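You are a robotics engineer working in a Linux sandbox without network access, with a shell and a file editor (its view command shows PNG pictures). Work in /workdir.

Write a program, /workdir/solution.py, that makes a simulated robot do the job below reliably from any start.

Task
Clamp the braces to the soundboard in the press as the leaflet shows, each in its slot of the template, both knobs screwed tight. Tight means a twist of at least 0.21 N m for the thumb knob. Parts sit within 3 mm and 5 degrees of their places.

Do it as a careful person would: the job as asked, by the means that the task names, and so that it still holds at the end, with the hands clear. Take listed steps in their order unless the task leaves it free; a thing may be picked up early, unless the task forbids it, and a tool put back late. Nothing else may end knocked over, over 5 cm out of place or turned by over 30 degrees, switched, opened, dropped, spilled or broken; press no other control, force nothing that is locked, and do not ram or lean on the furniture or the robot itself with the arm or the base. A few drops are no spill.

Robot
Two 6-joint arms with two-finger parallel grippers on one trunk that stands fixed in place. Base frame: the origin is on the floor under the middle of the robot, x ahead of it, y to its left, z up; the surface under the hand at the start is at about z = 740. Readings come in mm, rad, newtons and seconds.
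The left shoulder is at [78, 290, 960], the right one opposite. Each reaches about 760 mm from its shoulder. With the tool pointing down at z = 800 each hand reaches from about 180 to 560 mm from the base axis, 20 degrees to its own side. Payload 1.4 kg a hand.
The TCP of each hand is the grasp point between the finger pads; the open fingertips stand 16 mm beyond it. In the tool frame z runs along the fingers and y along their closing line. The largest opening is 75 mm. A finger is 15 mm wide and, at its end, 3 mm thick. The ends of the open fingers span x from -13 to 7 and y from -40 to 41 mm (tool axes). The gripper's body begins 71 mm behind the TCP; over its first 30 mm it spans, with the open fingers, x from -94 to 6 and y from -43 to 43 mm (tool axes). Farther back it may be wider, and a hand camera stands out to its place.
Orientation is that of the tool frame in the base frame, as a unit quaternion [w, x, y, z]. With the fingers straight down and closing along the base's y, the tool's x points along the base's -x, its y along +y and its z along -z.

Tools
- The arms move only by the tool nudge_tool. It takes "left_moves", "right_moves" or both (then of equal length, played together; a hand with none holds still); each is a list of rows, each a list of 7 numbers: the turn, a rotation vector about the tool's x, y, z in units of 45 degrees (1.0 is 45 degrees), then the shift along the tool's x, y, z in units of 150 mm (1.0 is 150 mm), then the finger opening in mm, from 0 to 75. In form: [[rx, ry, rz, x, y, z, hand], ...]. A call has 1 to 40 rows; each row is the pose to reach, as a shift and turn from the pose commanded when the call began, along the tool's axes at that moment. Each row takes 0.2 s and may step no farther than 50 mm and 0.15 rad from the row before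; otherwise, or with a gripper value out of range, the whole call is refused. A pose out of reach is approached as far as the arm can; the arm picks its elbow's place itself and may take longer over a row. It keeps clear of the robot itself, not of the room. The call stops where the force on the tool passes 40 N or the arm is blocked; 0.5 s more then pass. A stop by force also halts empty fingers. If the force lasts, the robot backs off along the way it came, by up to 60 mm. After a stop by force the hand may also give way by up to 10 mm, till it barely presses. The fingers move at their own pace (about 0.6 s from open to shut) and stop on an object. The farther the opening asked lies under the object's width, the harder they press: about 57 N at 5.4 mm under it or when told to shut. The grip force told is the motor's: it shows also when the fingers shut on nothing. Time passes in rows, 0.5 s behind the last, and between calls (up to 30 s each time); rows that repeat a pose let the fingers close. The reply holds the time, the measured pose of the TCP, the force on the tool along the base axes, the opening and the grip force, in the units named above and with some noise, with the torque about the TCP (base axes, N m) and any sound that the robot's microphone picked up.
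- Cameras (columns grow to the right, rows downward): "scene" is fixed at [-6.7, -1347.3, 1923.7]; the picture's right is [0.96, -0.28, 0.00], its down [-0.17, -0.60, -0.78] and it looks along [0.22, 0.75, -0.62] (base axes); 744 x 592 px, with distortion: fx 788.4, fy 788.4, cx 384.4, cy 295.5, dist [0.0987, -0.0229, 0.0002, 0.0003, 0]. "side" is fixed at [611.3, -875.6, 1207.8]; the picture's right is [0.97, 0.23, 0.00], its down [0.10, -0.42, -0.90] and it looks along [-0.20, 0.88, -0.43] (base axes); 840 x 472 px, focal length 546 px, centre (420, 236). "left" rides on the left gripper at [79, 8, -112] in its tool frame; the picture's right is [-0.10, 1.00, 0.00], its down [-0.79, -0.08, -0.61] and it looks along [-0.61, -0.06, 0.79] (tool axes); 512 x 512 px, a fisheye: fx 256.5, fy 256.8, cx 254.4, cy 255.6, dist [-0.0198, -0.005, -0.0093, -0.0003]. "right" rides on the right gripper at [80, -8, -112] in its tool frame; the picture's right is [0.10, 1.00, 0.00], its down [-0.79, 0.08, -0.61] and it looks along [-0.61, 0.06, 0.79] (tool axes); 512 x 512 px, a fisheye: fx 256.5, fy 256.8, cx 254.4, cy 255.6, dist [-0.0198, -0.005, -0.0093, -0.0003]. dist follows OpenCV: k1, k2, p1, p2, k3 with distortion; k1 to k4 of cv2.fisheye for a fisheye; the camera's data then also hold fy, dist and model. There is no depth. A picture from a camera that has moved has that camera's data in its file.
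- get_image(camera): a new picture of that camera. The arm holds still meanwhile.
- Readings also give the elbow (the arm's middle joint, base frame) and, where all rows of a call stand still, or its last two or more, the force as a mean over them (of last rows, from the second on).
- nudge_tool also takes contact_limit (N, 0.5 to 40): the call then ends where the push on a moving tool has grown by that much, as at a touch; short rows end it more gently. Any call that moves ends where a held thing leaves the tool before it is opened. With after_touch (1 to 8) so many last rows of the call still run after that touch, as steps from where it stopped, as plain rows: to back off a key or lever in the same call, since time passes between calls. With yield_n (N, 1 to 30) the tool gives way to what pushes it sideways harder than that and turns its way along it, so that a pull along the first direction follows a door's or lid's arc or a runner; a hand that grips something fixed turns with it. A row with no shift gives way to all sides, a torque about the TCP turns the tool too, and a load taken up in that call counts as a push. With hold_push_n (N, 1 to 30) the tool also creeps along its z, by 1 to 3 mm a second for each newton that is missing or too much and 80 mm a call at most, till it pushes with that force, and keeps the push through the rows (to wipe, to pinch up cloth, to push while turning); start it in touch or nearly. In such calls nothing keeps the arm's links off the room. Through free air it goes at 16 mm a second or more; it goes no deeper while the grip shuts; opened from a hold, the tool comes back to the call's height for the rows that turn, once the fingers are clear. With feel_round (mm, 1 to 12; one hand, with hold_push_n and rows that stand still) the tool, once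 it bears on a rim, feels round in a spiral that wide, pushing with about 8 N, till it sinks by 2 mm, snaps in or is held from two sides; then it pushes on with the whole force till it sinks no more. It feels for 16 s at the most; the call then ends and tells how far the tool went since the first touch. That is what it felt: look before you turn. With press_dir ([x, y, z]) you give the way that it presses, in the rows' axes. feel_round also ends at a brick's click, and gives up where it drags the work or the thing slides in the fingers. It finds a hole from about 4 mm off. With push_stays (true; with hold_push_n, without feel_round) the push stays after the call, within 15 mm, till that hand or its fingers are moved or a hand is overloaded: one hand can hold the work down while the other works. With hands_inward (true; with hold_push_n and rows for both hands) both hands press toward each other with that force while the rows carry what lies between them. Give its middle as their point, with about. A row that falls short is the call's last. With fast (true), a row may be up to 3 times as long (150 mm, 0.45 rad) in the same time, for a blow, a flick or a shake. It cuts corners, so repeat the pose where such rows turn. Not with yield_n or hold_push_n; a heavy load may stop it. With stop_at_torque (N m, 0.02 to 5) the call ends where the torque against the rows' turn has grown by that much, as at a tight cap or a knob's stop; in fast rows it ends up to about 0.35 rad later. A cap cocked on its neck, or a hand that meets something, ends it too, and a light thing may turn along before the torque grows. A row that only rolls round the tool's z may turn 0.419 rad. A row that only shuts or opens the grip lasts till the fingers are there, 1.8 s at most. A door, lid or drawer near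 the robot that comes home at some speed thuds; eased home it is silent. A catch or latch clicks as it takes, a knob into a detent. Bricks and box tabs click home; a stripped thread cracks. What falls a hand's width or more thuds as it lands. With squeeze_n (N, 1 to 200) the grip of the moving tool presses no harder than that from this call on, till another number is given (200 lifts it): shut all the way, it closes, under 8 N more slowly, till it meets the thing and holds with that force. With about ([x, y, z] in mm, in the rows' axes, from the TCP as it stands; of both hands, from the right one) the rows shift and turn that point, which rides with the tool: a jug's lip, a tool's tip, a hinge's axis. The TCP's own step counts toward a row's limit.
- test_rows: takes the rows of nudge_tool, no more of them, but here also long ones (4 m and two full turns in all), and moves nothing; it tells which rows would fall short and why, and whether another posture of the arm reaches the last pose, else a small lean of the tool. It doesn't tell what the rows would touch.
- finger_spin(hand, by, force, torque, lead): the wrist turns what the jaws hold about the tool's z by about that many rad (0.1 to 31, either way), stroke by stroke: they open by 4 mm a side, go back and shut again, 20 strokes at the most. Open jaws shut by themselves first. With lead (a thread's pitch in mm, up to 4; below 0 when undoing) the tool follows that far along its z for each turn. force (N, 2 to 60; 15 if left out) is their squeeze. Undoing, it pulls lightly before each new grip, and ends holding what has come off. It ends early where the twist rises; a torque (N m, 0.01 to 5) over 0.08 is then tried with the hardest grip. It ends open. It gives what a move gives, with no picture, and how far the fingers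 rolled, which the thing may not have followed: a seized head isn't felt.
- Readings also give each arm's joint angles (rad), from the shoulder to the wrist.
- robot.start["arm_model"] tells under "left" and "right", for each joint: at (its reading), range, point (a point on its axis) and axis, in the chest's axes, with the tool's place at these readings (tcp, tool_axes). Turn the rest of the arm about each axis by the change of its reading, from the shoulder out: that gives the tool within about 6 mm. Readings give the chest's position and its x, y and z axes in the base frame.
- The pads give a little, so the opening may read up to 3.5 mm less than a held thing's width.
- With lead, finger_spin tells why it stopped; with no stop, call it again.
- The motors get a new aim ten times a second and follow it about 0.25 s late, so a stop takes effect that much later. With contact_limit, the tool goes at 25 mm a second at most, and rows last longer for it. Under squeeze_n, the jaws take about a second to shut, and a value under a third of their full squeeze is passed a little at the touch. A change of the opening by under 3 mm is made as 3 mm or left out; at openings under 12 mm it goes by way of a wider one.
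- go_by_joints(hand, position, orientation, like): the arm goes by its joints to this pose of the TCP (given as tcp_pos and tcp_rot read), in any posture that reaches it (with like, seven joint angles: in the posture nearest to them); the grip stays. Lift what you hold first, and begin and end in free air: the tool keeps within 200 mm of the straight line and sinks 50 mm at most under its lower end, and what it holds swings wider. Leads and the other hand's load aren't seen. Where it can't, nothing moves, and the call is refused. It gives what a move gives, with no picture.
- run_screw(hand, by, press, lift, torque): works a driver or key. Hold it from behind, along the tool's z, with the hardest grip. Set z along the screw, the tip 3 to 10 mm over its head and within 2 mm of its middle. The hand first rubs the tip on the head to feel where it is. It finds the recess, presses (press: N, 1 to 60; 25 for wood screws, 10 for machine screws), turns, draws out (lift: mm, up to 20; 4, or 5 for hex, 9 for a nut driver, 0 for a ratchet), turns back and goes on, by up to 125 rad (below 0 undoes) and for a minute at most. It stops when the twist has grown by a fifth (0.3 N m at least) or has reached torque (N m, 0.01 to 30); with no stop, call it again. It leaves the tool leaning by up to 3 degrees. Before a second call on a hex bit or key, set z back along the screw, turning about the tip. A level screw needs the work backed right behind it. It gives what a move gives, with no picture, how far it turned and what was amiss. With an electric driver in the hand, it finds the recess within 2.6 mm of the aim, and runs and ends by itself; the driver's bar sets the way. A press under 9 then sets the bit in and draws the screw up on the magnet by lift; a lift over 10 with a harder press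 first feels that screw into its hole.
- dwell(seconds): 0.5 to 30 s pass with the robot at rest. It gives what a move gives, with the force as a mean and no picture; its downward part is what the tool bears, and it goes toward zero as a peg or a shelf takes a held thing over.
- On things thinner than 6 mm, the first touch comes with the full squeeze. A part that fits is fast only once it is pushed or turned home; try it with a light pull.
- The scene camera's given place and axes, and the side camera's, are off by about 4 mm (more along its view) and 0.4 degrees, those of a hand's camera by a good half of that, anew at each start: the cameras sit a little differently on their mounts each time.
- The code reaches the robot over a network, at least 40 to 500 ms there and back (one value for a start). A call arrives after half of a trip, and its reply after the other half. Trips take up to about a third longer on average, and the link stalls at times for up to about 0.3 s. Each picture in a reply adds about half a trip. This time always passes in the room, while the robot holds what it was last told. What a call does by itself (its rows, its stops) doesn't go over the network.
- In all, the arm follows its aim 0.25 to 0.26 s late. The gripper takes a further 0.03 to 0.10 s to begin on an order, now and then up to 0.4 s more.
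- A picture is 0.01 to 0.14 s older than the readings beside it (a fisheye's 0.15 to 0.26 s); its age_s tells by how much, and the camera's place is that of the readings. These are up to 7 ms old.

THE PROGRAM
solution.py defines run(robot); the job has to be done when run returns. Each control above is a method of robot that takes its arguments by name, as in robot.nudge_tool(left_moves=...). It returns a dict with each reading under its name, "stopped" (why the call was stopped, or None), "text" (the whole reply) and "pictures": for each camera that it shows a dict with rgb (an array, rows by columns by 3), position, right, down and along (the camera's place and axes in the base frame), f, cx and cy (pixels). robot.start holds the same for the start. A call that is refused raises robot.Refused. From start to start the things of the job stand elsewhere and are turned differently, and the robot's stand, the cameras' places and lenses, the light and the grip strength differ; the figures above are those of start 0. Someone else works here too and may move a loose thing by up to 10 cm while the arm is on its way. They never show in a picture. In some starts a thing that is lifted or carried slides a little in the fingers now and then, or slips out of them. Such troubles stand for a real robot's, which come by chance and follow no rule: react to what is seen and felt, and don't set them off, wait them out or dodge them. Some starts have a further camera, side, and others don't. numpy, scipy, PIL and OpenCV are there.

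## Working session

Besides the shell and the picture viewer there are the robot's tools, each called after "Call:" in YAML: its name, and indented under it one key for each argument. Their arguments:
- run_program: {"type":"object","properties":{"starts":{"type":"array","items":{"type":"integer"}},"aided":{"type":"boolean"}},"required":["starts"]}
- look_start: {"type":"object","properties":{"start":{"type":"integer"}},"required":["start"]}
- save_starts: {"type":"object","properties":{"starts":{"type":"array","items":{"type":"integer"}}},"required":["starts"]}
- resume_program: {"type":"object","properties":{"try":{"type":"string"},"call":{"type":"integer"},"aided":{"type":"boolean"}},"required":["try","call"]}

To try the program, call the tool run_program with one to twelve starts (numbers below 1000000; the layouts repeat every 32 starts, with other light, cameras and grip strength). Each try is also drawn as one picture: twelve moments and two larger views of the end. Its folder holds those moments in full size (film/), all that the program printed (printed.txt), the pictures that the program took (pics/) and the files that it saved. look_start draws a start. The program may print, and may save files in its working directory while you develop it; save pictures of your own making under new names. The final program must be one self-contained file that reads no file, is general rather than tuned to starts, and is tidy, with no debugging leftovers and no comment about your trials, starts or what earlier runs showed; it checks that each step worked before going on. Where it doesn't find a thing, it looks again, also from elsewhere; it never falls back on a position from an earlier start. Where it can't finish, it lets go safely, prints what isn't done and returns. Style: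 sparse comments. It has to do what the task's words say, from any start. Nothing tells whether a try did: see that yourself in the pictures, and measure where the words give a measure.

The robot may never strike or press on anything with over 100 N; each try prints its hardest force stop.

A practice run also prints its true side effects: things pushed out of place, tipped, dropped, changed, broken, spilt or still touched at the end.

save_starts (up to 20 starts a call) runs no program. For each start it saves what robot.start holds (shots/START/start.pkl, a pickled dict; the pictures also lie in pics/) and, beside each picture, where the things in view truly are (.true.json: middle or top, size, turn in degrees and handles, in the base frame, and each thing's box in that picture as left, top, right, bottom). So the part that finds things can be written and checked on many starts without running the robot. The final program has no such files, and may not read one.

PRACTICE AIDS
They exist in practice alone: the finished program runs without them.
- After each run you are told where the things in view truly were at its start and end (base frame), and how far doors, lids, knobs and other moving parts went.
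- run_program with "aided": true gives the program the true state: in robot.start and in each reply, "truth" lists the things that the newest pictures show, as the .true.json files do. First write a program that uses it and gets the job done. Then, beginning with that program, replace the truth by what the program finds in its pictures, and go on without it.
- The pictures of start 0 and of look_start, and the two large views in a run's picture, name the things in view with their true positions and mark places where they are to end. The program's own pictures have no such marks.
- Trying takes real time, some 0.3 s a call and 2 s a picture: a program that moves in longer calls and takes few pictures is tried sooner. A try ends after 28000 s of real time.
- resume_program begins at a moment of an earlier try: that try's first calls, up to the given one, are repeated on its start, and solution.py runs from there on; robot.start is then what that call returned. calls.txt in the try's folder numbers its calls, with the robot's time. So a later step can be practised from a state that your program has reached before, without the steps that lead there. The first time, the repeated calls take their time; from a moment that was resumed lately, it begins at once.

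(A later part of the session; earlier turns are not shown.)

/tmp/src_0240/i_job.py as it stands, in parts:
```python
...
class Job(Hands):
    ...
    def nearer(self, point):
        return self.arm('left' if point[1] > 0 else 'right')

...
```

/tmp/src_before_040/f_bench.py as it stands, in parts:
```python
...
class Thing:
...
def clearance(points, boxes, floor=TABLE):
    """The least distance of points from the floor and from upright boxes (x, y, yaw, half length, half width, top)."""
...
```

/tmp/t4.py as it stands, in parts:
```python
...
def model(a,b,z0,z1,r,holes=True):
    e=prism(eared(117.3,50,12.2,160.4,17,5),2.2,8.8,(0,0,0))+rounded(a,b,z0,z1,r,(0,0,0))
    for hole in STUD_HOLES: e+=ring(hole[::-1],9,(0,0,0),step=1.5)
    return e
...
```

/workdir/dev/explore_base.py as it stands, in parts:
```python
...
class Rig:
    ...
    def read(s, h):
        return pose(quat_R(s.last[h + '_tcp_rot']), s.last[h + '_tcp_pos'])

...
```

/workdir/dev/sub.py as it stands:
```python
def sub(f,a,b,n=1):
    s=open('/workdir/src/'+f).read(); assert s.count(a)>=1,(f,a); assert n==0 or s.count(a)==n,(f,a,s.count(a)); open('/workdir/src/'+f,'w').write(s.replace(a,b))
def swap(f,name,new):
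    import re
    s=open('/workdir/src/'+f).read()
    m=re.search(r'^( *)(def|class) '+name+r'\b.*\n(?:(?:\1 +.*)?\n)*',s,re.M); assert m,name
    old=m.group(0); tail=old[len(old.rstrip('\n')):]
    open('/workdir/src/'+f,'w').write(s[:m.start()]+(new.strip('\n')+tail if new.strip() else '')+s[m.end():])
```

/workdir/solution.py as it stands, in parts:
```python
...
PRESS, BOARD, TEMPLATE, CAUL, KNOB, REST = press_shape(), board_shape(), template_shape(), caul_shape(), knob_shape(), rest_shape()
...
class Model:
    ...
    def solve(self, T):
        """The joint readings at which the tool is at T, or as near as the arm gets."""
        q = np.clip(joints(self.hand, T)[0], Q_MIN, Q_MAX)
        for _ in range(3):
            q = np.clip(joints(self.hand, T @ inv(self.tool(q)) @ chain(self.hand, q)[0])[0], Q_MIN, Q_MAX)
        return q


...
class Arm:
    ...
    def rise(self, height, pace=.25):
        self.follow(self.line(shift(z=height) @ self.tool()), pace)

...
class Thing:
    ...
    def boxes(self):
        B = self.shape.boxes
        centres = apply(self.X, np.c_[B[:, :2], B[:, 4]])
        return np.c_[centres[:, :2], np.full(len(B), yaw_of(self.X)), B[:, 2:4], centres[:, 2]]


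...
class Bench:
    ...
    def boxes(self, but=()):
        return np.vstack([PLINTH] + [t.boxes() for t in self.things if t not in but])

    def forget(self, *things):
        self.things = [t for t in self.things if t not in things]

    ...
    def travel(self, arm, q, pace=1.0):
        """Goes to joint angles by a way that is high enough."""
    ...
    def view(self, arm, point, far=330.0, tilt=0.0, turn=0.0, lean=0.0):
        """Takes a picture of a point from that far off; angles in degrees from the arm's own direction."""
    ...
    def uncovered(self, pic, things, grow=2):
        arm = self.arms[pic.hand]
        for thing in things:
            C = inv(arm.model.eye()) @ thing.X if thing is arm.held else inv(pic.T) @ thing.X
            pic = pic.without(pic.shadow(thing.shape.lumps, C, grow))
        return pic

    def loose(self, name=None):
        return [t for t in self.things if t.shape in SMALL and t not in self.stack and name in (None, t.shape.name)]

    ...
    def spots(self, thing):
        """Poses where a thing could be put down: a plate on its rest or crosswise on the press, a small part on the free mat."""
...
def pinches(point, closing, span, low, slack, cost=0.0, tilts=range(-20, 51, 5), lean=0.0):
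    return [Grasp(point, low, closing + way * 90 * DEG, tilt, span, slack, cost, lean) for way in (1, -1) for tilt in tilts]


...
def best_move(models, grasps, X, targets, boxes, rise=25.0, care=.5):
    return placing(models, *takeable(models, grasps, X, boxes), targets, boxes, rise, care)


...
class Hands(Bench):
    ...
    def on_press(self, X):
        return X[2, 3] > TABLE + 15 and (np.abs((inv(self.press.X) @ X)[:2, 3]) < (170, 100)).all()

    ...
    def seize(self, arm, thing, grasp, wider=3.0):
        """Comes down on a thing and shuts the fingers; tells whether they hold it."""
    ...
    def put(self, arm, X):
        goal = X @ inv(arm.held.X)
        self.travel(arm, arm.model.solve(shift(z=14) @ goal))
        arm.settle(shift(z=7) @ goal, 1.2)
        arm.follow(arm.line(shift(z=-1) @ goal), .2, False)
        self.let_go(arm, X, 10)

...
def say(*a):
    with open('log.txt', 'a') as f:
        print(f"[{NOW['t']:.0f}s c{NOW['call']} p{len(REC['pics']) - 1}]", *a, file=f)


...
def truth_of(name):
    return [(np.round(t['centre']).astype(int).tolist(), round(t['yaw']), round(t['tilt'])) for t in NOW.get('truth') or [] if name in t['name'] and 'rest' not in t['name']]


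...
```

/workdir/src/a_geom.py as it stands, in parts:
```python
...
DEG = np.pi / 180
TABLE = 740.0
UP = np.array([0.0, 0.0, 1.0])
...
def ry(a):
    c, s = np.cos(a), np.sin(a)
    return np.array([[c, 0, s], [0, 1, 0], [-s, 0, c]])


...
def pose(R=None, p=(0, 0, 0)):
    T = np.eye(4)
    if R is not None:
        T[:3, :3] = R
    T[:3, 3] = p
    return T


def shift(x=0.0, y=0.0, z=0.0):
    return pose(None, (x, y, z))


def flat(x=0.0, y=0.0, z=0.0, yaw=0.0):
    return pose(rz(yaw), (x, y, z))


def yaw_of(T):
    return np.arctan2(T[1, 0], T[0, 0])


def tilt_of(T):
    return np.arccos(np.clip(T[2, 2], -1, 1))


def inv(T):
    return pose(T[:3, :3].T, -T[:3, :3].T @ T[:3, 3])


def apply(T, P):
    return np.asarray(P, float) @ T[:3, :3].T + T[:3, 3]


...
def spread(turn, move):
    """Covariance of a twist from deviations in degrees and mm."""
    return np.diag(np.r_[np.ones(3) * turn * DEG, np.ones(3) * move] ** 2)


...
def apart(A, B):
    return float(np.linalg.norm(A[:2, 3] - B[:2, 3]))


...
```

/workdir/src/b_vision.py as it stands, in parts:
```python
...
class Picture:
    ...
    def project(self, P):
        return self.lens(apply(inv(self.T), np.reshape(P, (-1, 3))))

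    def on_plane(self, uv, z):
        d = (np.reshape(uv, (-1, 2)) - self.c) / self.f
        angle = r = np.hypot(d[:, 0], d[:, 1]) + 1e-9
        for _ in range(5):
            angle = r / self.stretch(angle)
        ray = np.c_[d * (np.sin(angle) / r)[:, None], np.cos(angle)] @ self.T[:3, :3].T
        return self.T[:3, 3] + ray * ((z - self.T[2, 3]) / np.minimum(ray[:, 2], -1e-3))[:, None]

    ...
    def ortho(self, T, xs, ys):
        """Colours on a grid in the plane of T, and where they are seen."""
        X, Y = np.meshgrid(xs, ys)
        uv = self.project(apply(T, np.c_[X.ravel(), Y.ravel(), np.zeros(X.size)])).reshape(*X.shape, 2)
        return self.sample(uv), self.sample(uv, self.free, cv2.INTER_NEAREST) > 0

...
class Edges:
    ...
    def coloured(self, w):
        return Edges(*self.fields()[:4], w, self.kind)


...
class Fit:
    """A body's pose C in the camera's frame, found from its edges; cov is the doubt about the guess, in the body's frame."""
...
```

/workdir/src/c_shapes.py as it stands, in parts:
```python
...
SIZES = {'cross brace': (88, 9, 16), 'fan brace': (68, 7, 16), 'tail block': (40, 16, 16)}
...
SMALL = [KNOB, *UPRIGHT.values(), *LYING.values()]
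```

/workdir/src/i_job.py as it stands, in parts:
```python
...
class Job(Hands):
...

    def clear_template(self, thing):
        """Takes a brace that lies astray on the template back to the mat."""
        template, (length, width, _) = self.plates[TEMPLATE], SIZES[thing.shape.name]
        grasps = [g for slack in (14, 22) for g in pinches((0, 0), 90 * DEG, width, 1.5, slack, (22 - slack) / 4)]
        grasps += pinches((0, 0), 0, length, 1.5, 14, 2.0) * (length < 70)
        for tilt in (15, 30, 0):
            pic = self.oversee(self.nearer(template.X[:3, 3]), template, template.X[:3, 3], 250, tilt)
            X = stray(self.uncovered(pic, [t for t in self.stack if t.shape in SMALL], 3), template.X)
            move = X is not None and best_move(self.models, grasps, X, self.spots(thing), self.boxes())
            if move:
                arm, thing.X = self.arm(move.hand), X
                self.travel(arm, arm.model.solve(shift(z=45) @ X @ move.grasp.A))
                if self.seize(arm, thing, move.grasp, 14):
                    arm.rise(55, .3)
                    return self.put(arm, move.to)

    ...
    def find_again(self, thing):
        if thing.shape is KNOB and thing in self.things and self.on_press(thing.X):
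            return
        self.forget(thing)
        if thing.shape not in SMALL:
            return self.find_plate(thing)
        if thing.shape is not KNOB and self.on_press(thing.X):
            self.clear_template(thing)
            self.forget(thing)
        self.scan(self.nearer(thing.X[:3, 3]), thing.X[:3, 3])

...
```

```bash
cd /workdir && cat dev/stray2.py dev/strays.py /tmp/t.py; cat dev/load.py; cat dev/hook.py dev/x7.py dev/x14.py dev/drops.py
```

```text
def bars(pic, point, length, count=14):
    """Level poses of the clearest bars of this length around a point."""
    grid, found = np.arange(-190, 191.), []
    for yaw in np.arange(0, 180, 5) * DEG:
        img, seen = pic.ortho(flat(*point, yaw), grid, grid)
        img, seen = np.log(cv2.GaussianBlur(img, (0, 0), 1) + 10), cv2.erode(seen.astype(np.uint8), np.ones((5, 5)))
        across, along = (np.linalg.norm(cv2.Sobel(img, -1, *d), axis=2) * seen for d in ((0, 1), (1, 0)))
        sides = cv2.blur(np.clip(across - along, 0, .4), (int(.8 * length), 1))
        ends = cv2.dilate(cv2.blur(np.clip(along - .5 * across, 0, .4), (1, 7)), np.ones((1, 11)))
        score = np.max([np.roll(sides, w, 0) * np.roll(sides, -w, 0) for w in range(4, 11)], 0) * np.roll(ends, length // 2, 1) * np.roll(ends, -length // 2, 1)
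        for i, j in np.argwhere((score == cv2.dilate(score, np.ones((11, 21)))) & (score > .15 ** 4)):
            found.append((score[i, j], flat(*point, yaw) @ shift(grid[j], grid[i])))
    best = []
    for _, X in sorted(found, key=lambda f: -f[0]):
        if len(best) < count and all(apart(X, B) > 12 or abs(X[:3, 0] @ B[:3, 1]) > .3 for B in best):
            best.append(X)
    return best


def stray2(pics, point, name, boxes, log=None):
    """A brace that lies anyhow near a point, as several pictures agree on it."""
    best, merit = None, 0
    for k, pic in enumerate(pics[:2]):
        for bar, shape, z in itertools.product(bars(pic, point, SIZES[name][0]), [s for s in SMALL if s.name == name], TABLE + np.array([12, 24, 38])):
            edges, doubt = shape.edges.coloured((0, 0, 0)), spread(np.array([12, 8, 2]), np.array([3, 2, 6]))
            X = flat(*pic.on_plane(pic.project(bar[:3, 3]), z)[0, :2], z - shape.top / 2, yaw_of(bar))
            shares = []
            for view in (pics[k:] + pics[:k]) * 2:
                fit = Fit(view, edges, inv(view.T) @ X, doubt)
                X, doubt = view.T @ fit.C, fit.cov + spread(1, 1)
                shares.append(fit.share * (fit.good > 30))
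                if shares[-1] < .4:
                    break
            else:
                spine = apply(X, np.outer([-.8, 0, .8], shape.ends[0]) + UP * shape.top / 2)
                if log is not None: log.append((np.mean(shares[len(pics):]), clearance(spine, boxes), shape.top, apply(X, UP * shape.top / 2), tilt_of(X) / DEG, shares))
                if np.mean(shares[len(pics):]) > merit and clearance(spine, boxes) > 1:
                    best, merit = Thing(shape, X), np.mean(shares[len(pics):])
    return best, merit
exec(open('/workdir/dev/ck.py').read())
_l=open('/workdir/dev/load.py').read(); exec(_l[_l.index('def load'):])
CASES=[('043_start0',104,'fan brace',(435,-63,767)),('043_start1',67,'cross brace',(596,-237,760)),('043_start2',97,'fan brace',(435,-91,773)),('043_start24',92,'fan brace',(548,-174,781)),('043_start6',108,'fan brace',(623,-116,772)),
('043_start7',114,'fan brace',(434,-327,751)),('043_start7',372,'tail block',(535,-210,772)),('043_start9',48,'cross brace',(487,-248,759)),('043_start9',249,'fan brace',(594,-107,767)),('043_start24',57,'cross brace',(451,-518,751)),
('043_start6',58,'cross brace',(410,-262,757)),('043_start7',86,'cross brace',(479,-514,749))]
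def views(run,p,P,n=2,span=60):
    R,get=load(run); out=[]
    for i in range(p+1,min(p+span,len(R['pics']))):
        m=R['pics'][i]; d=np.linalg.norm(m['T'][:3,3]-P)
        if d>370 or m['width']<70: continue
        if m['truth'] and not any(np.abs(np.array(t['centre'])-P).max()<3 for t in m['truth']): continue
        pic=get(i); uv=pic.project(np.array(P,float))[0]
        if 60<uv[0]<450 and 60<uv[1]<450 and pic.free[int(uv[1])-22:int(uv[1])+22,int(uv[0])-22:int(uv[0])+22].mean()>.95: out.append((d,i,pic,uv))
    keep=[]
    for o in sorted(out,key=lambda o:o[0]):
        if all(np.linalg.norm(o[2].T[:3,3]-k[2].T[:3,3])>50 for k in keep): keep.append(o)
    return keep[:n]
exec(open('/workdir/dev/strays.py').read()); exec(open('/workdir/dev/stray2.py').read())
ims=[]
for run,p,name,P in CASES:
    V=views(run,p,P,3,200 if run[-1] in '029' else 60)
    if len(V)<2: print(run,'few'); continue
    b=ck(run+'/ck_4.pkl'); boxes=b.boxes(b.loose()); pics=[v[2] for v in V]; log=[]; t0=time.time()
    point=np.array([P[0]+40,P[1]-50,765.])
    th,m=stray2(pics,point,name,boxes,log)
    bb=[[k for k,X in enumerate(bars(q,point,SIZES[name][0],40)) if np.linalg.norm(q.project(X[:3,3])-q.project(np.array(P,float)))<10][:1] for q in pics]
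    print(run,name,P,f'{time.time()-t0:.1f}s',bb,round(m,2),th and (th.shape.top,apply(th.X,UP*th.shape.top/2).round(),round(tilt_of(th.X)/DEG)))
    print('    others',[(round(l[0],2),round(l[1]),l[3].round().astype(int).tolist()) for l in sorted(log,key=lambda l:-l[0]) if np.linalg.norm(l[3]-P)>20][:3])
    for d,i,pic,uv in V[:2]: ims.append(crop(pic,[(th.shape.edges.coloured((0,0,0)),inv(pic.T)@th.X)] if th else [],uv,66,2,1.5,f'{run[4:]} p{i} d{d:.0f}'))
grid(ims,6,'/tmp/v.png')
exec(open('/workdir/dev/e.py').read().replace('__file__','"/workdir/dev/e.py"'))
def load(run):
    R=pickle.load(open(f'/workdir/runs/{run}/rec.pkl','rb'))
    files=[f for f in sorted(glob.glob(f'/workdir/runs/{run}/pics/*.png'),key=lambda f:int(os.path.basename(f).split('_')[0])) if not os.path.basename(f).startswith('000') and ('left' in f or 'right' in f)]
    def get(i):
        m=R['pics'][i]
        f=files[i-len(R['pics'])]
        pic=Picture(dict(rgb=cv2.imread(f)[...,::-1],f=m['f'][0],fy=m['f'][1],cx=m['c'][0],cy=m['c'][1],dist=m['k']),m.get('gains',1.0))
        pic.T,pic.cov,pic.q,pic.hand,pic.meta=m['T'],m['cov'],m['q'],m['hand'],m
        return pic.without(pic.shadow(finger_lumps(m['width'])+BODY,inv(m['mount']),2))
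    return R,get
def truth(start):
    out={}
    for f in glob.glob(f'/workdir/shots/{start%32}/pics/*.true.json'):
        d=json.load(open(f))
        for t in (d['things'] if isinstance(d,dict) and 'things' in d else d):
            out[json.dumps({k:v for k,v in t.items() if 'box' not in k},sort_keys=True)]=t
    return list(out.values())
def crop(pic,items,uv,half=40,k=3,gain=1.5,label='',mask=False):
    im=draw(pic,items,k,gain,mask); im=np.pad(im,((half*k,half*k),(half*k,half*k),(0,0)))
    x,y=(np.clip(511-np.round(uv),0,511)*k).astype(int); im=im[y:y+2*half*k,x:x+2*half*k].copy()
    cv2.putText(im,label,(2,12),0,.42,(255,255,0),1)
    return im
def shapes_by_len():
    return {len(s.edges.P):s for s in [PRESS,BOARD,TEMPLATE,CAUL,KNOB,*LYING.values(),*UPRIGHT.values()]}
def shown(get,i,k=2,only=None,gain=1.4):
    pic=get(i); S=shapes_by_len()
    return draw(pic,[(S[f['E']].edges.coloured((0,0,0)),f['C']) for f in pic.meta['fits'] if f['E'] in S and (only is None or S[f['E']] in only)],k,gain,label=str(i))
def calls(R,a,b,X=None):
    for c in R['calls']:
        if a<=c[7]<=b:
            T=c[8] if X is None else inv(X)@c[8]
            print(c[7],f'{c[1]:.1f}',apply(T,[2,0,14]).round(1),f'w{c[4]:.1f}','F',np.array(c[5]),'M',np.array(c[6]),'lag',((c[3]-c[2])/DEG).round(1))
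def held_view(run,ids,half=60,k=4,both=False):
    R,get=load(run); S=shapes_by_len(); out=[]
    for i in ids:
        pic=get(i); F=pic.meta['fits']
        items=[(S[f['E']].edges.coloured((0,0,0)),f['C']) for f in F if f["E"] in S]
        out.append(crop(pic,items if both else items[:1],pic.lens(F[0]['C'][None,:3,3])[0],half,k,1.4,f'{run[4:]} {i}'))
    return out
def over_view(run,ids,half=70,k=3):
    R,get=load(run); S=shapes_by_len(); out=[]
    for i in ids:
        pic=get(i); F=pic.meta['fits']; H=[f for f in F if f['E'] in S and S[f['E']] in SMALL]
        items=[(S[H[0]['E']].edges.coloured((0,0,0)),H[0]['C'])] if H else []
        items+=[(TEMPLATE.edges,f['C']) for f in F if f['E'] not in S and f['E']>200]
        out.append(crop(pic,items,pic.lens((H or F)[0]['C'][None,:3,3])[0],half,k,1.4,f'{run[4:]} {i}'))
    return out


import pickle, time, os, copy, traceback
np.set_printoptions(precision=2, suppress=True, linewidth=170)
REC = {'pics': [], 'calls': [], 'notes': []}
_look, _note = Arm.look, Arm.note
NOW = {'t': 0.0, 'call': 0, 'reply': None}


def say(*a):
    with open('log.txt', 'a') as f:
        print(f"[{NOW['t']:.0f}s c{NOW['call']} p{len(REC['pics']) - 1}]", *a, file=f)


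def look_(self):
    pic = _look(self)
    REC['pics'].append(dict(hand=self.hand, q=pic.q, T=pic.T, cov=pic.cov, width=self.width, mount=self.model.mount, eye=self.model.eye(),
                            gains=self.gains, f=pic.f, c=pic.c, k=pic.k, t=NOW['t'], call=NOW['call'], fits=[], truth=NOW.get('truth')))
    pic.rec = REC['pics'][-1]
    return pic


def note_(self, reply):
    _note(self, reply)
    NOW['t'], NOW['reply'] = reply['t'], reply
    REC['calls'].append((self.hand, reply['t'], self.q.copy(), getattr(self, 'aim', self.q).copy(), self.width, reply[self.hand + '_force'], reply[self.hand + '_ft_torque'], NOW['call'], self.model.tool(self.q)))
    for line in reply.get('text', '').split('\n'):
        if 'sound' in line or 'heard' in line:
            say(line)


Arm.look, Arm.note = look_, note_
_fit = Fit.__init__


def fit_(self, pic, E, guess, cov, reach=None):
    _fit(self, pic, E, guess, cov, reach)
    if hasattr(pic, 'rec'):
        pic.rec['fits'].append(dict(E=len(E.P), top=round(float(E.P[:, 2].max()), 1), guess=guess, cov=cov, C=self.C, good=self.good, share=self.share))


Fit.__init__ = fit_


class Counted:
    def __init__(self, robot):
        self.robot, self.start, self.Refused = robot, robot.start, robot.Refused

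    def __getattr__(self, name):
        f = getattr(self.robot, name)

        def call(**kw):
            r = f(**kw)
            NOW['call'] += 1
            if 'truth' in r:
                NOW['truth'] = r['truth']
            return r
        return call


def dump():
    pickle.dump(REC, open('rec.pkl', 'wb'))


def freeze(o, memo):
    if isinstance(o, Shape):
        return ('@shape', o.name, o.top)
    if isinstance(o, Counted):
        return ('@robot',)
    if isinstance(o, (list, tuple)):
        return type(o)(freeze(v, memo) for v in o)
    if isinstance(o, dict):
        return {freeze(k, memo): freeze(v, memo) for k, v in o.items()}
    if type(o).__name__ in globals() and hasattr(o, '__dict__'):
        if id(o) in memo:
            return ('@ref', id(o))
        memo.add(id(o))
        return ('@obj', id(o), type(o).__name__, freeze(o.__dict__, memo))
    return o


def thaw(o, memo, robot):
    if isinstance(o, tuple) and o and isinstance(o[0], str) and o[0][:1] == '@':
        if o[0] == '@shape':
            return next(s for s in [v for v in globals().values() if isinstance(v, Shape)] + [*UPRIGHT.values(), *LYING.values()] if (s.name, s.top) == o[1:])
        if o[0] == '@robot':
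            return robot
        if o[0] == '@ref':
            return memo[o[1]]
        memo[o[1]] = new = object.__new__(globals()[o[2]])
        new.__dict__.update(thaw(o[3], memo, robot))
        return new
    if isinstance(o, (list, tuple)):
        return type(o)(thaw(v, memo, robot) for v in o)
    if isinstance(o, dict):
        return {thaw(k, memo, robot): thaw(v, memo, robot) for k, v in o.items()}
    return o


def checkpoint(b, name):
    pickle.dump((NOW['call'], freeze(b, set())), open(f'ck_{name}.pkl', 'wb'))



def restored(robot, cls):
    robot = Counted(robot)
    if 'STATE' not in globals():
        return cls(robot), True
    import base64, zlib
    NOW['call'], state = pickle.loads(zlib.decompress(base64.b64decode(STATE)))
    b = thaw(state, {}, robot)
    b.__class__ = cls
    for arm in b.arms.values():
        arm.__dict__.setdefault('gains', 1.0)
    return b, False


_send = Arm.send
REC['sends'] = []


def send_(self, aims, pace=1.0, **options):
    before, aim = self.q.copy(), self.aim.copy()
    try:
        return _send(self, aims, pace, **options)
    finally:
        r = NOW['reply']
        REC['sends'].append(dict(hand=self.hand, q0=before, aim0=aim, aims=np.clip(aims, Q_MIN, Q_MAX), q=self.q.copy(), pace=pace, call=NOW['call'], t=NOW['t'],
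                                 held=self.held.shape.name if self.held else None, F=r[self.hand + '_force'], M=r[self.hand + '_ft_torque'], opt=options))


Arm.send = send_


def traced(cls, name, after):
    f = getattr(cls, name)

    def g(self, *a, **k):
        c = NOW['call']
        r = f(self, *a, **k)
        after(self, r, NOW['call'] - c, *a, **k)
        return r
    setattr(cls, name, g)


def _heights(self, r, n, arm, level, keys):
    say('   keys', r.ravel(), 'shares', [round(f['share'], 2) for f in REC['pics'][-1]['fits']])


traced(Hands, 'offsets', _heights)
traced(Arm, 'mend', lambda self, r, n, measure, within, tries: within < .6 and say('   mend', n, measure()[0]))
traced(Hands, 'take', lambda self, r, n, arm, thing, grasp, *a: say('took', f'@{arm.tool()[0, 3]:.0f},{arm.tool()[1, 3]:.0f} lean {np.linalg.norm(rvec(grasp.A[:3, :3] @ grasp.G[:3, :3].T)) / DEG:.0f}', thing.shape.name, arm.hand, 'tilt', grasp.tilt, apply(grasp.G, [2, 0, 14]), 'span', round(grasp.span, 1), 'width', round(arm.width, 1), 'calls', n))

traced(Bench, 'scan', lambda self, r, n, arm, point, *a, **k: say('scan', np.round(point[:2]), [f"{t.shape.name[:4]}{t.shape.top}@{t.X[0, 3]:.0f},{t.X[1, 3]:.0f} {t.trust:.2f}" for t in r]))

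_rub = Hands.rub


def rub_(self, arm, seat, offsets, enough):
    out, r = [str((inv(seat) @ arm.tool() @ arm.held.X)[:3, 3].round(1)) + ':'] * bool(len(offsets)), False
    for o in offsets:
        r = _rub(self, arm, seat, [o], enough)
        out.append(str((inv(seat) @ arm.tool() @ arm.held.X)[:3, 3].round(1)))
        if r:
            break
    out and say('   rub', r, *out)
    return r


Hands.rub = rub_


def truth_of(name):
    return [(np.round(t['centre']).astype(int).tolist(), round(t['yaw']), round(t['tilt'])) for t in NOW.get('truth') or [] if name in t['name'] and 'rest' not in t['name']]


traced(Hands, 'proud', lambda self, r, n, arm, thing, *a: say('proud', thing.shape.name, round(r, 1), [round(f['share'], 2) for f in REC['pics'][-1]['fits']], [t for t in truth_of(thing.shape.name) if t[0][2] > 758]))
traced(Hands, 'turn_knob', lambda self, r, n, arm, seat, grasp, start, end, step, idle: say('   stroke', arm.hand, grasp.tilt, round(start / DEG), round(end / DEG), f'most {r:.2f} idle {np.median(idle):.2f} calls {n}'))
traced(Job, "find_again", lambda self, r, n, thing: say('again', thing.shape.name, untwist(thing.X), truth_of(thing.shape.name)))


def print(*a, **k):
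    import builtins
    if k or a[0] != 'Trouble:':
        builtins.print(*a, **k)
    if not k:
        say('##', *a)


def run(robot):
    b, fresh = restored(robot, Job)
    for key, value in dict(scanned=set(), work=None, idle={}, done=0).items():
        b.__dict__.setdefault(key, value)
    for t in b.things:
        t.__dict__.setdefault('origin', t.X)
    b.done = globals().get('FIRST', b.done)
    steps = list(b.steps())[:globals().get('LAST', 99)]
    steps = [(n, (lambda *a: None) if k in globals().get('SKIP', ()) else f, a) for k, (n, f, a) in enumerate(steps)]
    t0 = time.time()
    try:
        while b.done < len(steps) and b.attempt(*steps[b.done][1:], robot.Refused):
            b.done += 1
            say('done', steps[b.done - 1][0], f'real {time.time() - t0:.0f}')
            checkpoint(b, str(b.done))
        b.attempt(b.withdraw, (), robot.Refused)
        print('left:', [s[0] for s in steps[b.done:]][:1], f'real {time.time() - t0:.0f}')
    except Exception:
        say(traceback.format_exc()[-900:])
        print('crash')
    finally:
        dump()


_sound = Hands.sound


def sound_(self, arm, base, beside):
    before = arm.held.X[:3, 3].copy()
    _sound(self, arm, base, beside)
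    say('   sound', arm.held.X[:3, 3] - before)


Hands.sound = sound_
traced(Job, 'stand_up', lambda self, r, n, thing: say('stood', r.shape.top, truth_of(thing.shape.name)))
traced(Hands, 'put', lambda self, r, n, arm, X: say('put', untwist(X)))
_foot = foot_side


def foot_side(pic, fit, shape):
    r = _foot(pic, fit, shape)
    say('   foot', r, 'eye', inv(fit.C)[:3, 3], [round(f['share'], 2) for f in pic.rec['fits']], round(yaw_of(fit.X) / DEG), [t for t in truth_of(shape.name) if t[2] > 45])
    return r
traced(Hands, 'track_press', lambda self, r, n, arm: say('press', self.press.X[:2, 3], round(yaw_of(self.press.X) / DEG, 1), [round(f['share'], 2) for f in REC['pics'][-1]['fits']], truth_of('orange')))
traced(Hands, 'draw_press', lambda self, r, n, d: say('drew', d, n))


DROPS = {}
_travel14, _getattr14 = Bench.travel, Counted.__getattr__


def travel14(self, arm, q, pace=1.0):
    rng = NOW.setdefault('rng', np.random.default_rng(int(abs(arm.q[0]) * 1e7)))
    key = arm.held and (arm.held.shape.name, self.done)
    if key and NOW.setdefault('drops', {}).get(key, 0) < DROPS.get(key[0], 0) and apart(arm.model.tool(q), arm.tool()) > 60:
        NOW['drops'][key] = NOW['drops'].get(key, 0) + 1
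        NOW['drop'] = (rng.uniform(.05, 1), arm)
    return _travel14(self, arm, q, pace)


def getattr14(self, name):
    call = _getattr14(self, name)

    def dropping(**kw):
        u, arm = NOW.pop('drop')
        key = arm.hand + '_moves'
        rows = [list(r) for r in kw[key]]
        P = (np.array(rows)[:, 3:6] @ chain(arm.hand, arm.aim)[0][:3, :3].T)[:, :2]
        s = np.cumsum(np.linalg.norm(np.diff(P, axis=0, prepend=0), axis=1))
        k = int(np.searchsorted(s, u * s[-1]))
        rows = (rows + [list(rows[-1]) for _ in range(3)])[:k + 2]
        for r in rows[max(0, k - 1):]:
            r[6] = min(75.0, arm.width + 30)
        call(**{key: rows})
        r = call(**{key: [[0.0] * 7] * 3})
        r['stopped'] = f'test drop of the {arm.held.shape.name} at {u:.2f}, {(arm.model.tool(arm.q) @ arm.held.X)[:3, 3].round()}'
        return r
    return dropping if name == 'nudge_tool' and 'drop' in NOW else call


Bench.travel, Counted.__getattr__ = travel14, getattr14


def attempt14(self, step, args, refused):
    for trial in range(globals().get('TRIALS', 7)):
        try:
            if trial:
                self.recover()
            step(*args)
            return True
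        except (Trouble, refused) as trouble:
            print('Trouble:', trouble)
    print('Trouble:', 'GAVE UP', args[0] if args and isinstance(args[0], str) else '')
    self.free_hand()
    self.work = None
    return step.__name__ in ('set_brace', 'start_knob')


Job.attempt = attempt14
import sys,re,glob,ast
import numpy as np
for d in sorted(glob.glob(f'/workdir/runs/{sys.argv[1]}_start*')):
    print('==',d.split('/')[-1]); line=''; at=None; last=None
    for l in open(d+'/log.txt'):
        m=re.search(r'c(\d+) p(\d+)\] ## Trouble: .*test drop of the (.*) at ([\d.]+), \[(.*)\]',l)
        if m:
            line+=f' [c{m[1]} p{m[2]} DROP {m[3][:5]} {m[4]} z{float(m[5].split()[2]):.0f}'; at=np.array([float(v) for v in m[5].split()]); last=None
        elif ' again ' in l and at is not None:
            T=ast.literal_eval(l[l.index('] [',l.index('again'))+2:])
            T=[t for t in T if not (t[0][2] in (774,808) and t[2]<3)]
            if T:
                t=min(T,key=lambda t:np.linalg.norm(np.array(t[0][:2])-at[:2])); line+=f' -> {t[0]} t{t[2]} d{np.linalg.norm(np.array(t[0][:2])-at[:2]):.0f}]'
            at=None
        elif '## Trouble' in l:
            k=re.sub(r'the (left|right) arm was stopped.*hand\): |; the commanded.*|\bthe ','',l.split('Trouble: ')[1].strip())[:34]
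            line+='+' if k==last else f' !{k}'; last=k
            if 'GAVE UP' in l: print(' ',line); line=''
        elif ' stood ' in l: line+=' stood'
        elif '] done ' in l:
            if '!' in line or 'DROP' in line: print(' ',line,'OK')
            line=''; last=None
```

```bash
cd /workdir && cp -r src old/src_ctx13 && cat > dev/stray2.py <<'EOF'
def bars(pic, point, length, count=14):
    """Level poses of the clearest bars of this length around a point."""
    grid, found = np.arange(-190, 191.), []
    for yaw in np.arange(0, 180, 5) * DEG:
        img, seen = pic.ortho(flat(*point, yaw), grid, grid)
        img, seen = np.log(cv2.GaussianBlur(img, (0, 0), 1) + 10), cv2.erode(seen.astype(np.uint8), np.ones((5, 5)))
        across, along = (np.linalg.norm(cv2.Sobel(img, -1, *d), axis=2) * seen for d in ((0, 1), (1, 0)))
        sides = cv2.blur(np.clip(across - along, 0, .4), (int(.8 * length), 1))
        ends = cv2.dilate(cv2.blur(np.clip(along - .5 * across, 0, .4), (1, 7)), np.ones((1, 11)))
        score = np.max([np.roll(sides, w, 0) * np.roll(sides, -w, 0) for w in range(4, 11)], 0) * np.roll(ends, length // 2, 1) * np.roll(ends, -length // 2, 1)
        for i, j in np.argwhere((score == cv2.dilate(score, np.ones((11, 21)))) & (score > .15 ** 4)):
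            found.append((score[i, j], flat(*point, yaw) @ shift(grid[j], grid[i])))
    best = []
    for _, X in sorted(found, key=lambda f: -f[0]):
        if len(best) < count and all(apart(X, B) > 12 or abs(X[:3, 0] @ B[:3, 1]) > .3 for B in best):
            best.append(X)
    return best


def agreed(pics, shape, X):
    """Fits a small part to several pictures in turn; gives the share of its edges that they show, and its pose."""
    edges, doubt, shares = shape.edges.coloured((0, 0, 0)), spread(np.array([12, 8, 2]), np.array([3, 2, 6])), []
    for pic in pics * 2:
        fit = Fit(pic, edges, inv(pic.T) @ X, doubt)
        if fit.share < .45 or fit.good < 30:
            return 0, X
        X, doubt = pic.T @ fit.C, fit.cov + spread(1, 1)
        shares.append(fit.share)
    return np.mean(shares[len(pics):]), X


def stray2(pics, point, name, boxes, log=None):
    """A brace that lies on or against something near a point."""
    best, merit = None, 0
    for k, pic in enumerate(pics[:2]):
        shapes = [s for s in SMALL if s.name == name]
        for bar, shape, (z, pitch) in itertools.product(bars(pic, point, SIZES[name][0]), shapes, ((12, 0), (18, 18), (18, -18), (28, 0), (42, 0))):
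            middle = pic.on_plane(pic.project(bar[:3, 3]), TABLE + z)[0]
            share, X = agreed(pics[k:] + pics[:k], shape, flat(*middle, yaw_of(bar)) @ pose(ry(pitch * DEG)) @ shift(z=-shape.top / 2))
            spine = apply(X, np.outer([-.8, 0, .8], shape.ends[0]) + UP * shape.top / 2)
            if log is not None and share: log.append((share, clearance(spine, boxes), shape.top, apply(X, UP * shape.top / 2), tilt_of(X) / DEG, k, z, pitch))
            if share > merit and -2 < clearance(spine, boxes) < 20:
                best, merit = Thing(shape, X), share
    return best, merit
EOF
time python3 /tmp/t.py 2>&1 | cut -c1-220
```

```text
043_start0 fan brace (435, -63, 767) 5.4s [[4], [5]] 0.9 (7, array([436., -60., 767.]), 1)
    others [(np.float64(0.78), -1, [520, 49, 772]), (np.float64(0.74), 12, [424, -317, 753]), (np.float64(0.69), -1, [463, -165, 764])]
043_start1 cross brace (596, -237, 760) 6.1s [[0], [1], []] 0.69 (9, array([778., -96., 751.]), 17)
    others [(np.float64(0.69), 9, [778, -96, 751]), (np.float64(0.69), 16, [759, -105, 759])]
043_start2 few
043_start24 fan brace (548, -174, 781) 6.3s [[], [6], [9]] 0.72 (16, array([ 802., -222.,  751.]), 25)
    others [(np.float64(0.78), 32, [691, -229, 773]), (np.float64(0.78), 25, [692, -230, 767]), (np.float64(0.72), 0, [802, -222, 751])]
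043_start6 fan brace (623, -116, 772) 6.1s [[0], [0], [0]] 0.94 (16, array([ 622., -115.,  771.]), 1)
    others [(np.float64(0.63), 9, [706, -44, 749]), (np.float64(0.62), 12, [703, -47, 756]), (np.float64(0.6), 16, [695, -50, 757])]
043_start7 fan brace (434, -327, 751) 6.1s [[2], [3], [2]] 0.81 (7, array([ 437., -321.,  750.]), 2)
    others [(np.float64(0.7), -4, [568, -183, 762]), (np.float64(0.63), -3, [467, -319, 756]), (np.float64(0.63), -3, [467, -318, 756])]
043_start7 tail block (535, -210, 772) 5.2s [[0], [1], [1]] 0.92 (16, array([ 537., -202.,  773.]), 1)
    others [(np.float64(0.68), -7, [487, -206, 774]), (np.float64(0.67), -2, [486, -211, 774]), (np.float64(0.67), -3, [487, -211, 774])]
043_start9 few
043_start9 fan brace (594, -107, 767) 6.1s [[0], [1], [0]] 0.87 (7, array([ 586., -107.,  768.]), 0)
    others [(np.float64(0.74), 41, [705, -147, 783]), (np.float64(0.7), 31, [736, -146, 771]), (np.float64(0.68), 38, [724, -144, 778])]
043_start24 cross brace (451, -518, 751) 6.9s [[11], [], [0]] 0.98 (9, array([ 445., -521.,  754.]), 7)
    others []
043_start6 cross brace (410, -262, 757) 6.5s [[0], [0], [1]] 0 None
    others [(np.float64(0.54), -7, [367, -207, 759]), (np.float64(0.51), -7, [367, -201, 757])]
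043_start7 cross brace (479, -514, 749) 6.9s [[3], [0], [0]] 0.8 (9, array([ 485., -506.,  752.]), 15)
    others [(np.float64(0.55), 3, [520, -469, 754]), (np.float64(0.53), 6, [517, -469, 758])]
real	1m7.302s
user	1m45.233s
sys	0m0.614s
```

```bash
cd /workdir && cat dev/sub.py && python3 - <<'EOF'
exec(open('dev/sub.py').read())
swap('e_find.py','stray','''def bars(pic, point, length, count=14):
    """Level poses of the clearest bars of this length around a point."""
    grid, found = np.arange(-190, 191.), []
    for yaw in np.arange(0, 180, 5) * DEG:
        img, seen = pic.ortho(flat(*point, yaw), grid, grid)
        img, seen = np.log(cv2.GaussianBlur(img, (0, 0), 1) + 10), cv2.erode(seen.astype(np.uint8), np.ones((5, 5)))
        across, along = (np.linalg.norm(cv2.Sobel(img, -1, *d), axis=2) * seen for d in ((0, 1), (1, 0)))
        sides = cv2.blur(np.clip(across - along, 0, .4), (int(.8 * length), 1))
        ends = cv2.dilate(cv2.blur(np.clip(along - .5 * across, 0, .4), (1, 7)), np.ones((1, 11)))
        score = np.max([np.roll(sides, w, 0) * np.roll(sides, -w, 0) for w in range(4, 11)], 0)
        score *= np.roll(ends, length // 2, 1) * np.roll(ends, -length // 2, 1)
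        for i, j in np.argwhere((score == cv2.dilate(score, np.ones((11, 21)))) & (score > .15 ** 4)):
            found.append((score[i, j], flat(*point, yaw) @ shift(grid[j], grid[i])))
    best = []
    for _, X in sorted(found, key=lambda f: -f[0]):
        if len(best) < count and all(apart(X, B) > 12 or abs(X[:3, 0] @ B[:3, 1]) > .3 for B in best):
            best.append(X)
    return best


def agreed(pics, shape, X):
    """Fits a small part to several pictures in turn; gives the share of its edges that they show, and its pose."""
    edges, doubt, shares = shape.edges.coloured((0, 0, 0)), spread(np.array([12, 8, 2]), np.array([3, 2, 6])), []
    for pic in pics * 2:
        fit = Fit(pic, edges, inv(pic.T) @ X, doubt)
        if fit.share < .45 or fit.good < 30:
            return 0, X
        X, doubt = pic.T @ fit.C, fit.cov + spread(1, 1)
        shares.append(fit.share)
    return np.mean(shares[len(pics):]), X


def find_braces(pics, point, name):
    """Shape and pose of the braces of this name that lie anyhow around a point, the surest first."""
    shapes, found = [s for s in SMALL if s.name == name], []
    for k, pic in enumerate(pics[:2]):
        for bar, shape, (z, pitch) in itertools.product(bars(pic, point, SIZES[name][0]), shapes, ((12, 0), (18, 18), (18, -18), (28, 0), (42, 0))):
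            middle = flat(*pic.on_plane(pic.project(bar[:3, 3]), TABLE + z)[0], yaw_of(bar))
            found.append((*agreed(pics[k:] + pics[:k], shape, middle @ pose(ry(pitch * DEG)) @ shift(z=-shape.top / 2)), shape))
    return [(shape, X) for share, X, shape in sorted(found, key=lambda f: -f[0]) if share > .76]
''')
swap('i_job.py','clear_template','''    def clear_stray(self, name, place):
        """Looks around a place for a brace that lies on or against something, and takes it to the free mat."""
        point = np.r_[place[:2], TABLE + 25]
        arm = self.nearer(point)
        arm.opening = 75.0
        pics = [self.view(arm, point, 260, *angles) for angles in ((5, 0, 0), (25, 40, 15), (25, -40, -15))]
        for shape, X in find_braces([self.uncovered(pic, [t for t in self.stack if t.shape in SMALL]) for pic in pics], point, name):
            spine = apply(X, np.outer([-.8, 0, .8], shape.ends[0]) + UP * shape.top / 2)
            if apply(X, shape.lumps[0])[:, 2].max() > TABLE + shape.top + 7 and -2 < clearance(spine, self.boxes(self.loose())) < 20:
                self.forget(*[t for t in self.loose(name) if apart(t.X, X) < 25])
                thing, (length, width) = Thing(shape, X), np.ptp(shape.outline, axis=0)
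                grasps = [g for x, lean, slack in itertools.product((0, -.3, .3), (0, -20, 20), (12, 22))
                          for g in pinches((x * length, 0), 90 * DEG, width, 2 + abs(lean) / 10, slack, abs(x) * 3 + 20 / slack, range(-16, 49, 8), lean)]
                grasps += pinches((0, 0), 0, length, 2, 14, 3.0) * bool(length < 70)
                move = best_move(self.models, grasps, X, self.spots(thing), self.boxes())
                if move:
                    arm = self.arm(move.hand)
                    arm.opening = move.grasp.opening
                    self.travel(arm, arm.model.solve(X @ shift(z=45) @ move.grasp.A))
                    if self.seize(arm, thing, move.grasp, 10):
                        arm.rise(55, .3)
                        return self.put(arm, move.to)
''')
sub('i_job.py','''        if thing.shape is not KNOB and self.on_press(thing.X):
            self.clear_template(thing)
            self.forget(thing)
        self.scan''','''        if thing.shape is not KNOB:
            self.clear_stray(thing.shape.name, thing.X[:3, 3])
        self.scan''')
EOF
grep -n "def clear_stray" -B3 src/i_job.py | head; cat >> dev/x14.py <<'EOF'


_fb = find_braces


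def find_braces(pics, point, name):
    r = _fb(pics, point, name)
    say('STRAY', repr(name), point.round().tolist(), [(s.top, apply(X, UP * s.top / 2).round().astype(int).tolist(), round(tilt_of(X) / DEG)) for s, X in r[:2]], 'TRUTH', truth_of(name))
    return r
EOF
sed -i 's/NOW\[.drop.\] = (rng.uniform(.05, 1), arm)/NOW["drop"] = (rng.uniform(globals().get("UMIN", .05), 1), arm)/' dev/x14.py
./mk.sh x7,x14; echo "LAST = 10; TRIALS = 6; UMIN = .35; DROPS = {'cross brace': 2, 'fan brace': 2, 'tail block': 2}" >> solution.py
```

```text
def sub(f,a,b,n=1):
    s=open('/workdir/src/'+f).read(); assert s.count(a)>=1,(f,a); assert n==0 or s.count(a)==n,(f,a,s.count(a)); open('/workdir/src/'+f,'w').write(s.replace(a,b))
def swap(f,name,new):
    import re
    s=open('/workdir/src/'+f).read()
    m=re.search(r'^( *)(def|class) '+name+r'\b.*\n(?:(?:\1 +.*)?\n)*',s,re.M); assert m,name
    old=m.group(0); tail=old[len(old.rstrip('\n')):]
    open('/workdir/src/'+f,'w').write(s[:m.start()]+(new.strip('\n')+tail if new.strip() else '')+s[m.end():])
222-        if self.proud(arm, knob, self.press, place) > 3.5:
223-            raise Trouble('the knob is tight before it is down')
224-
225:    def clear_stray(self, name, place):
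2300 solution.py
```

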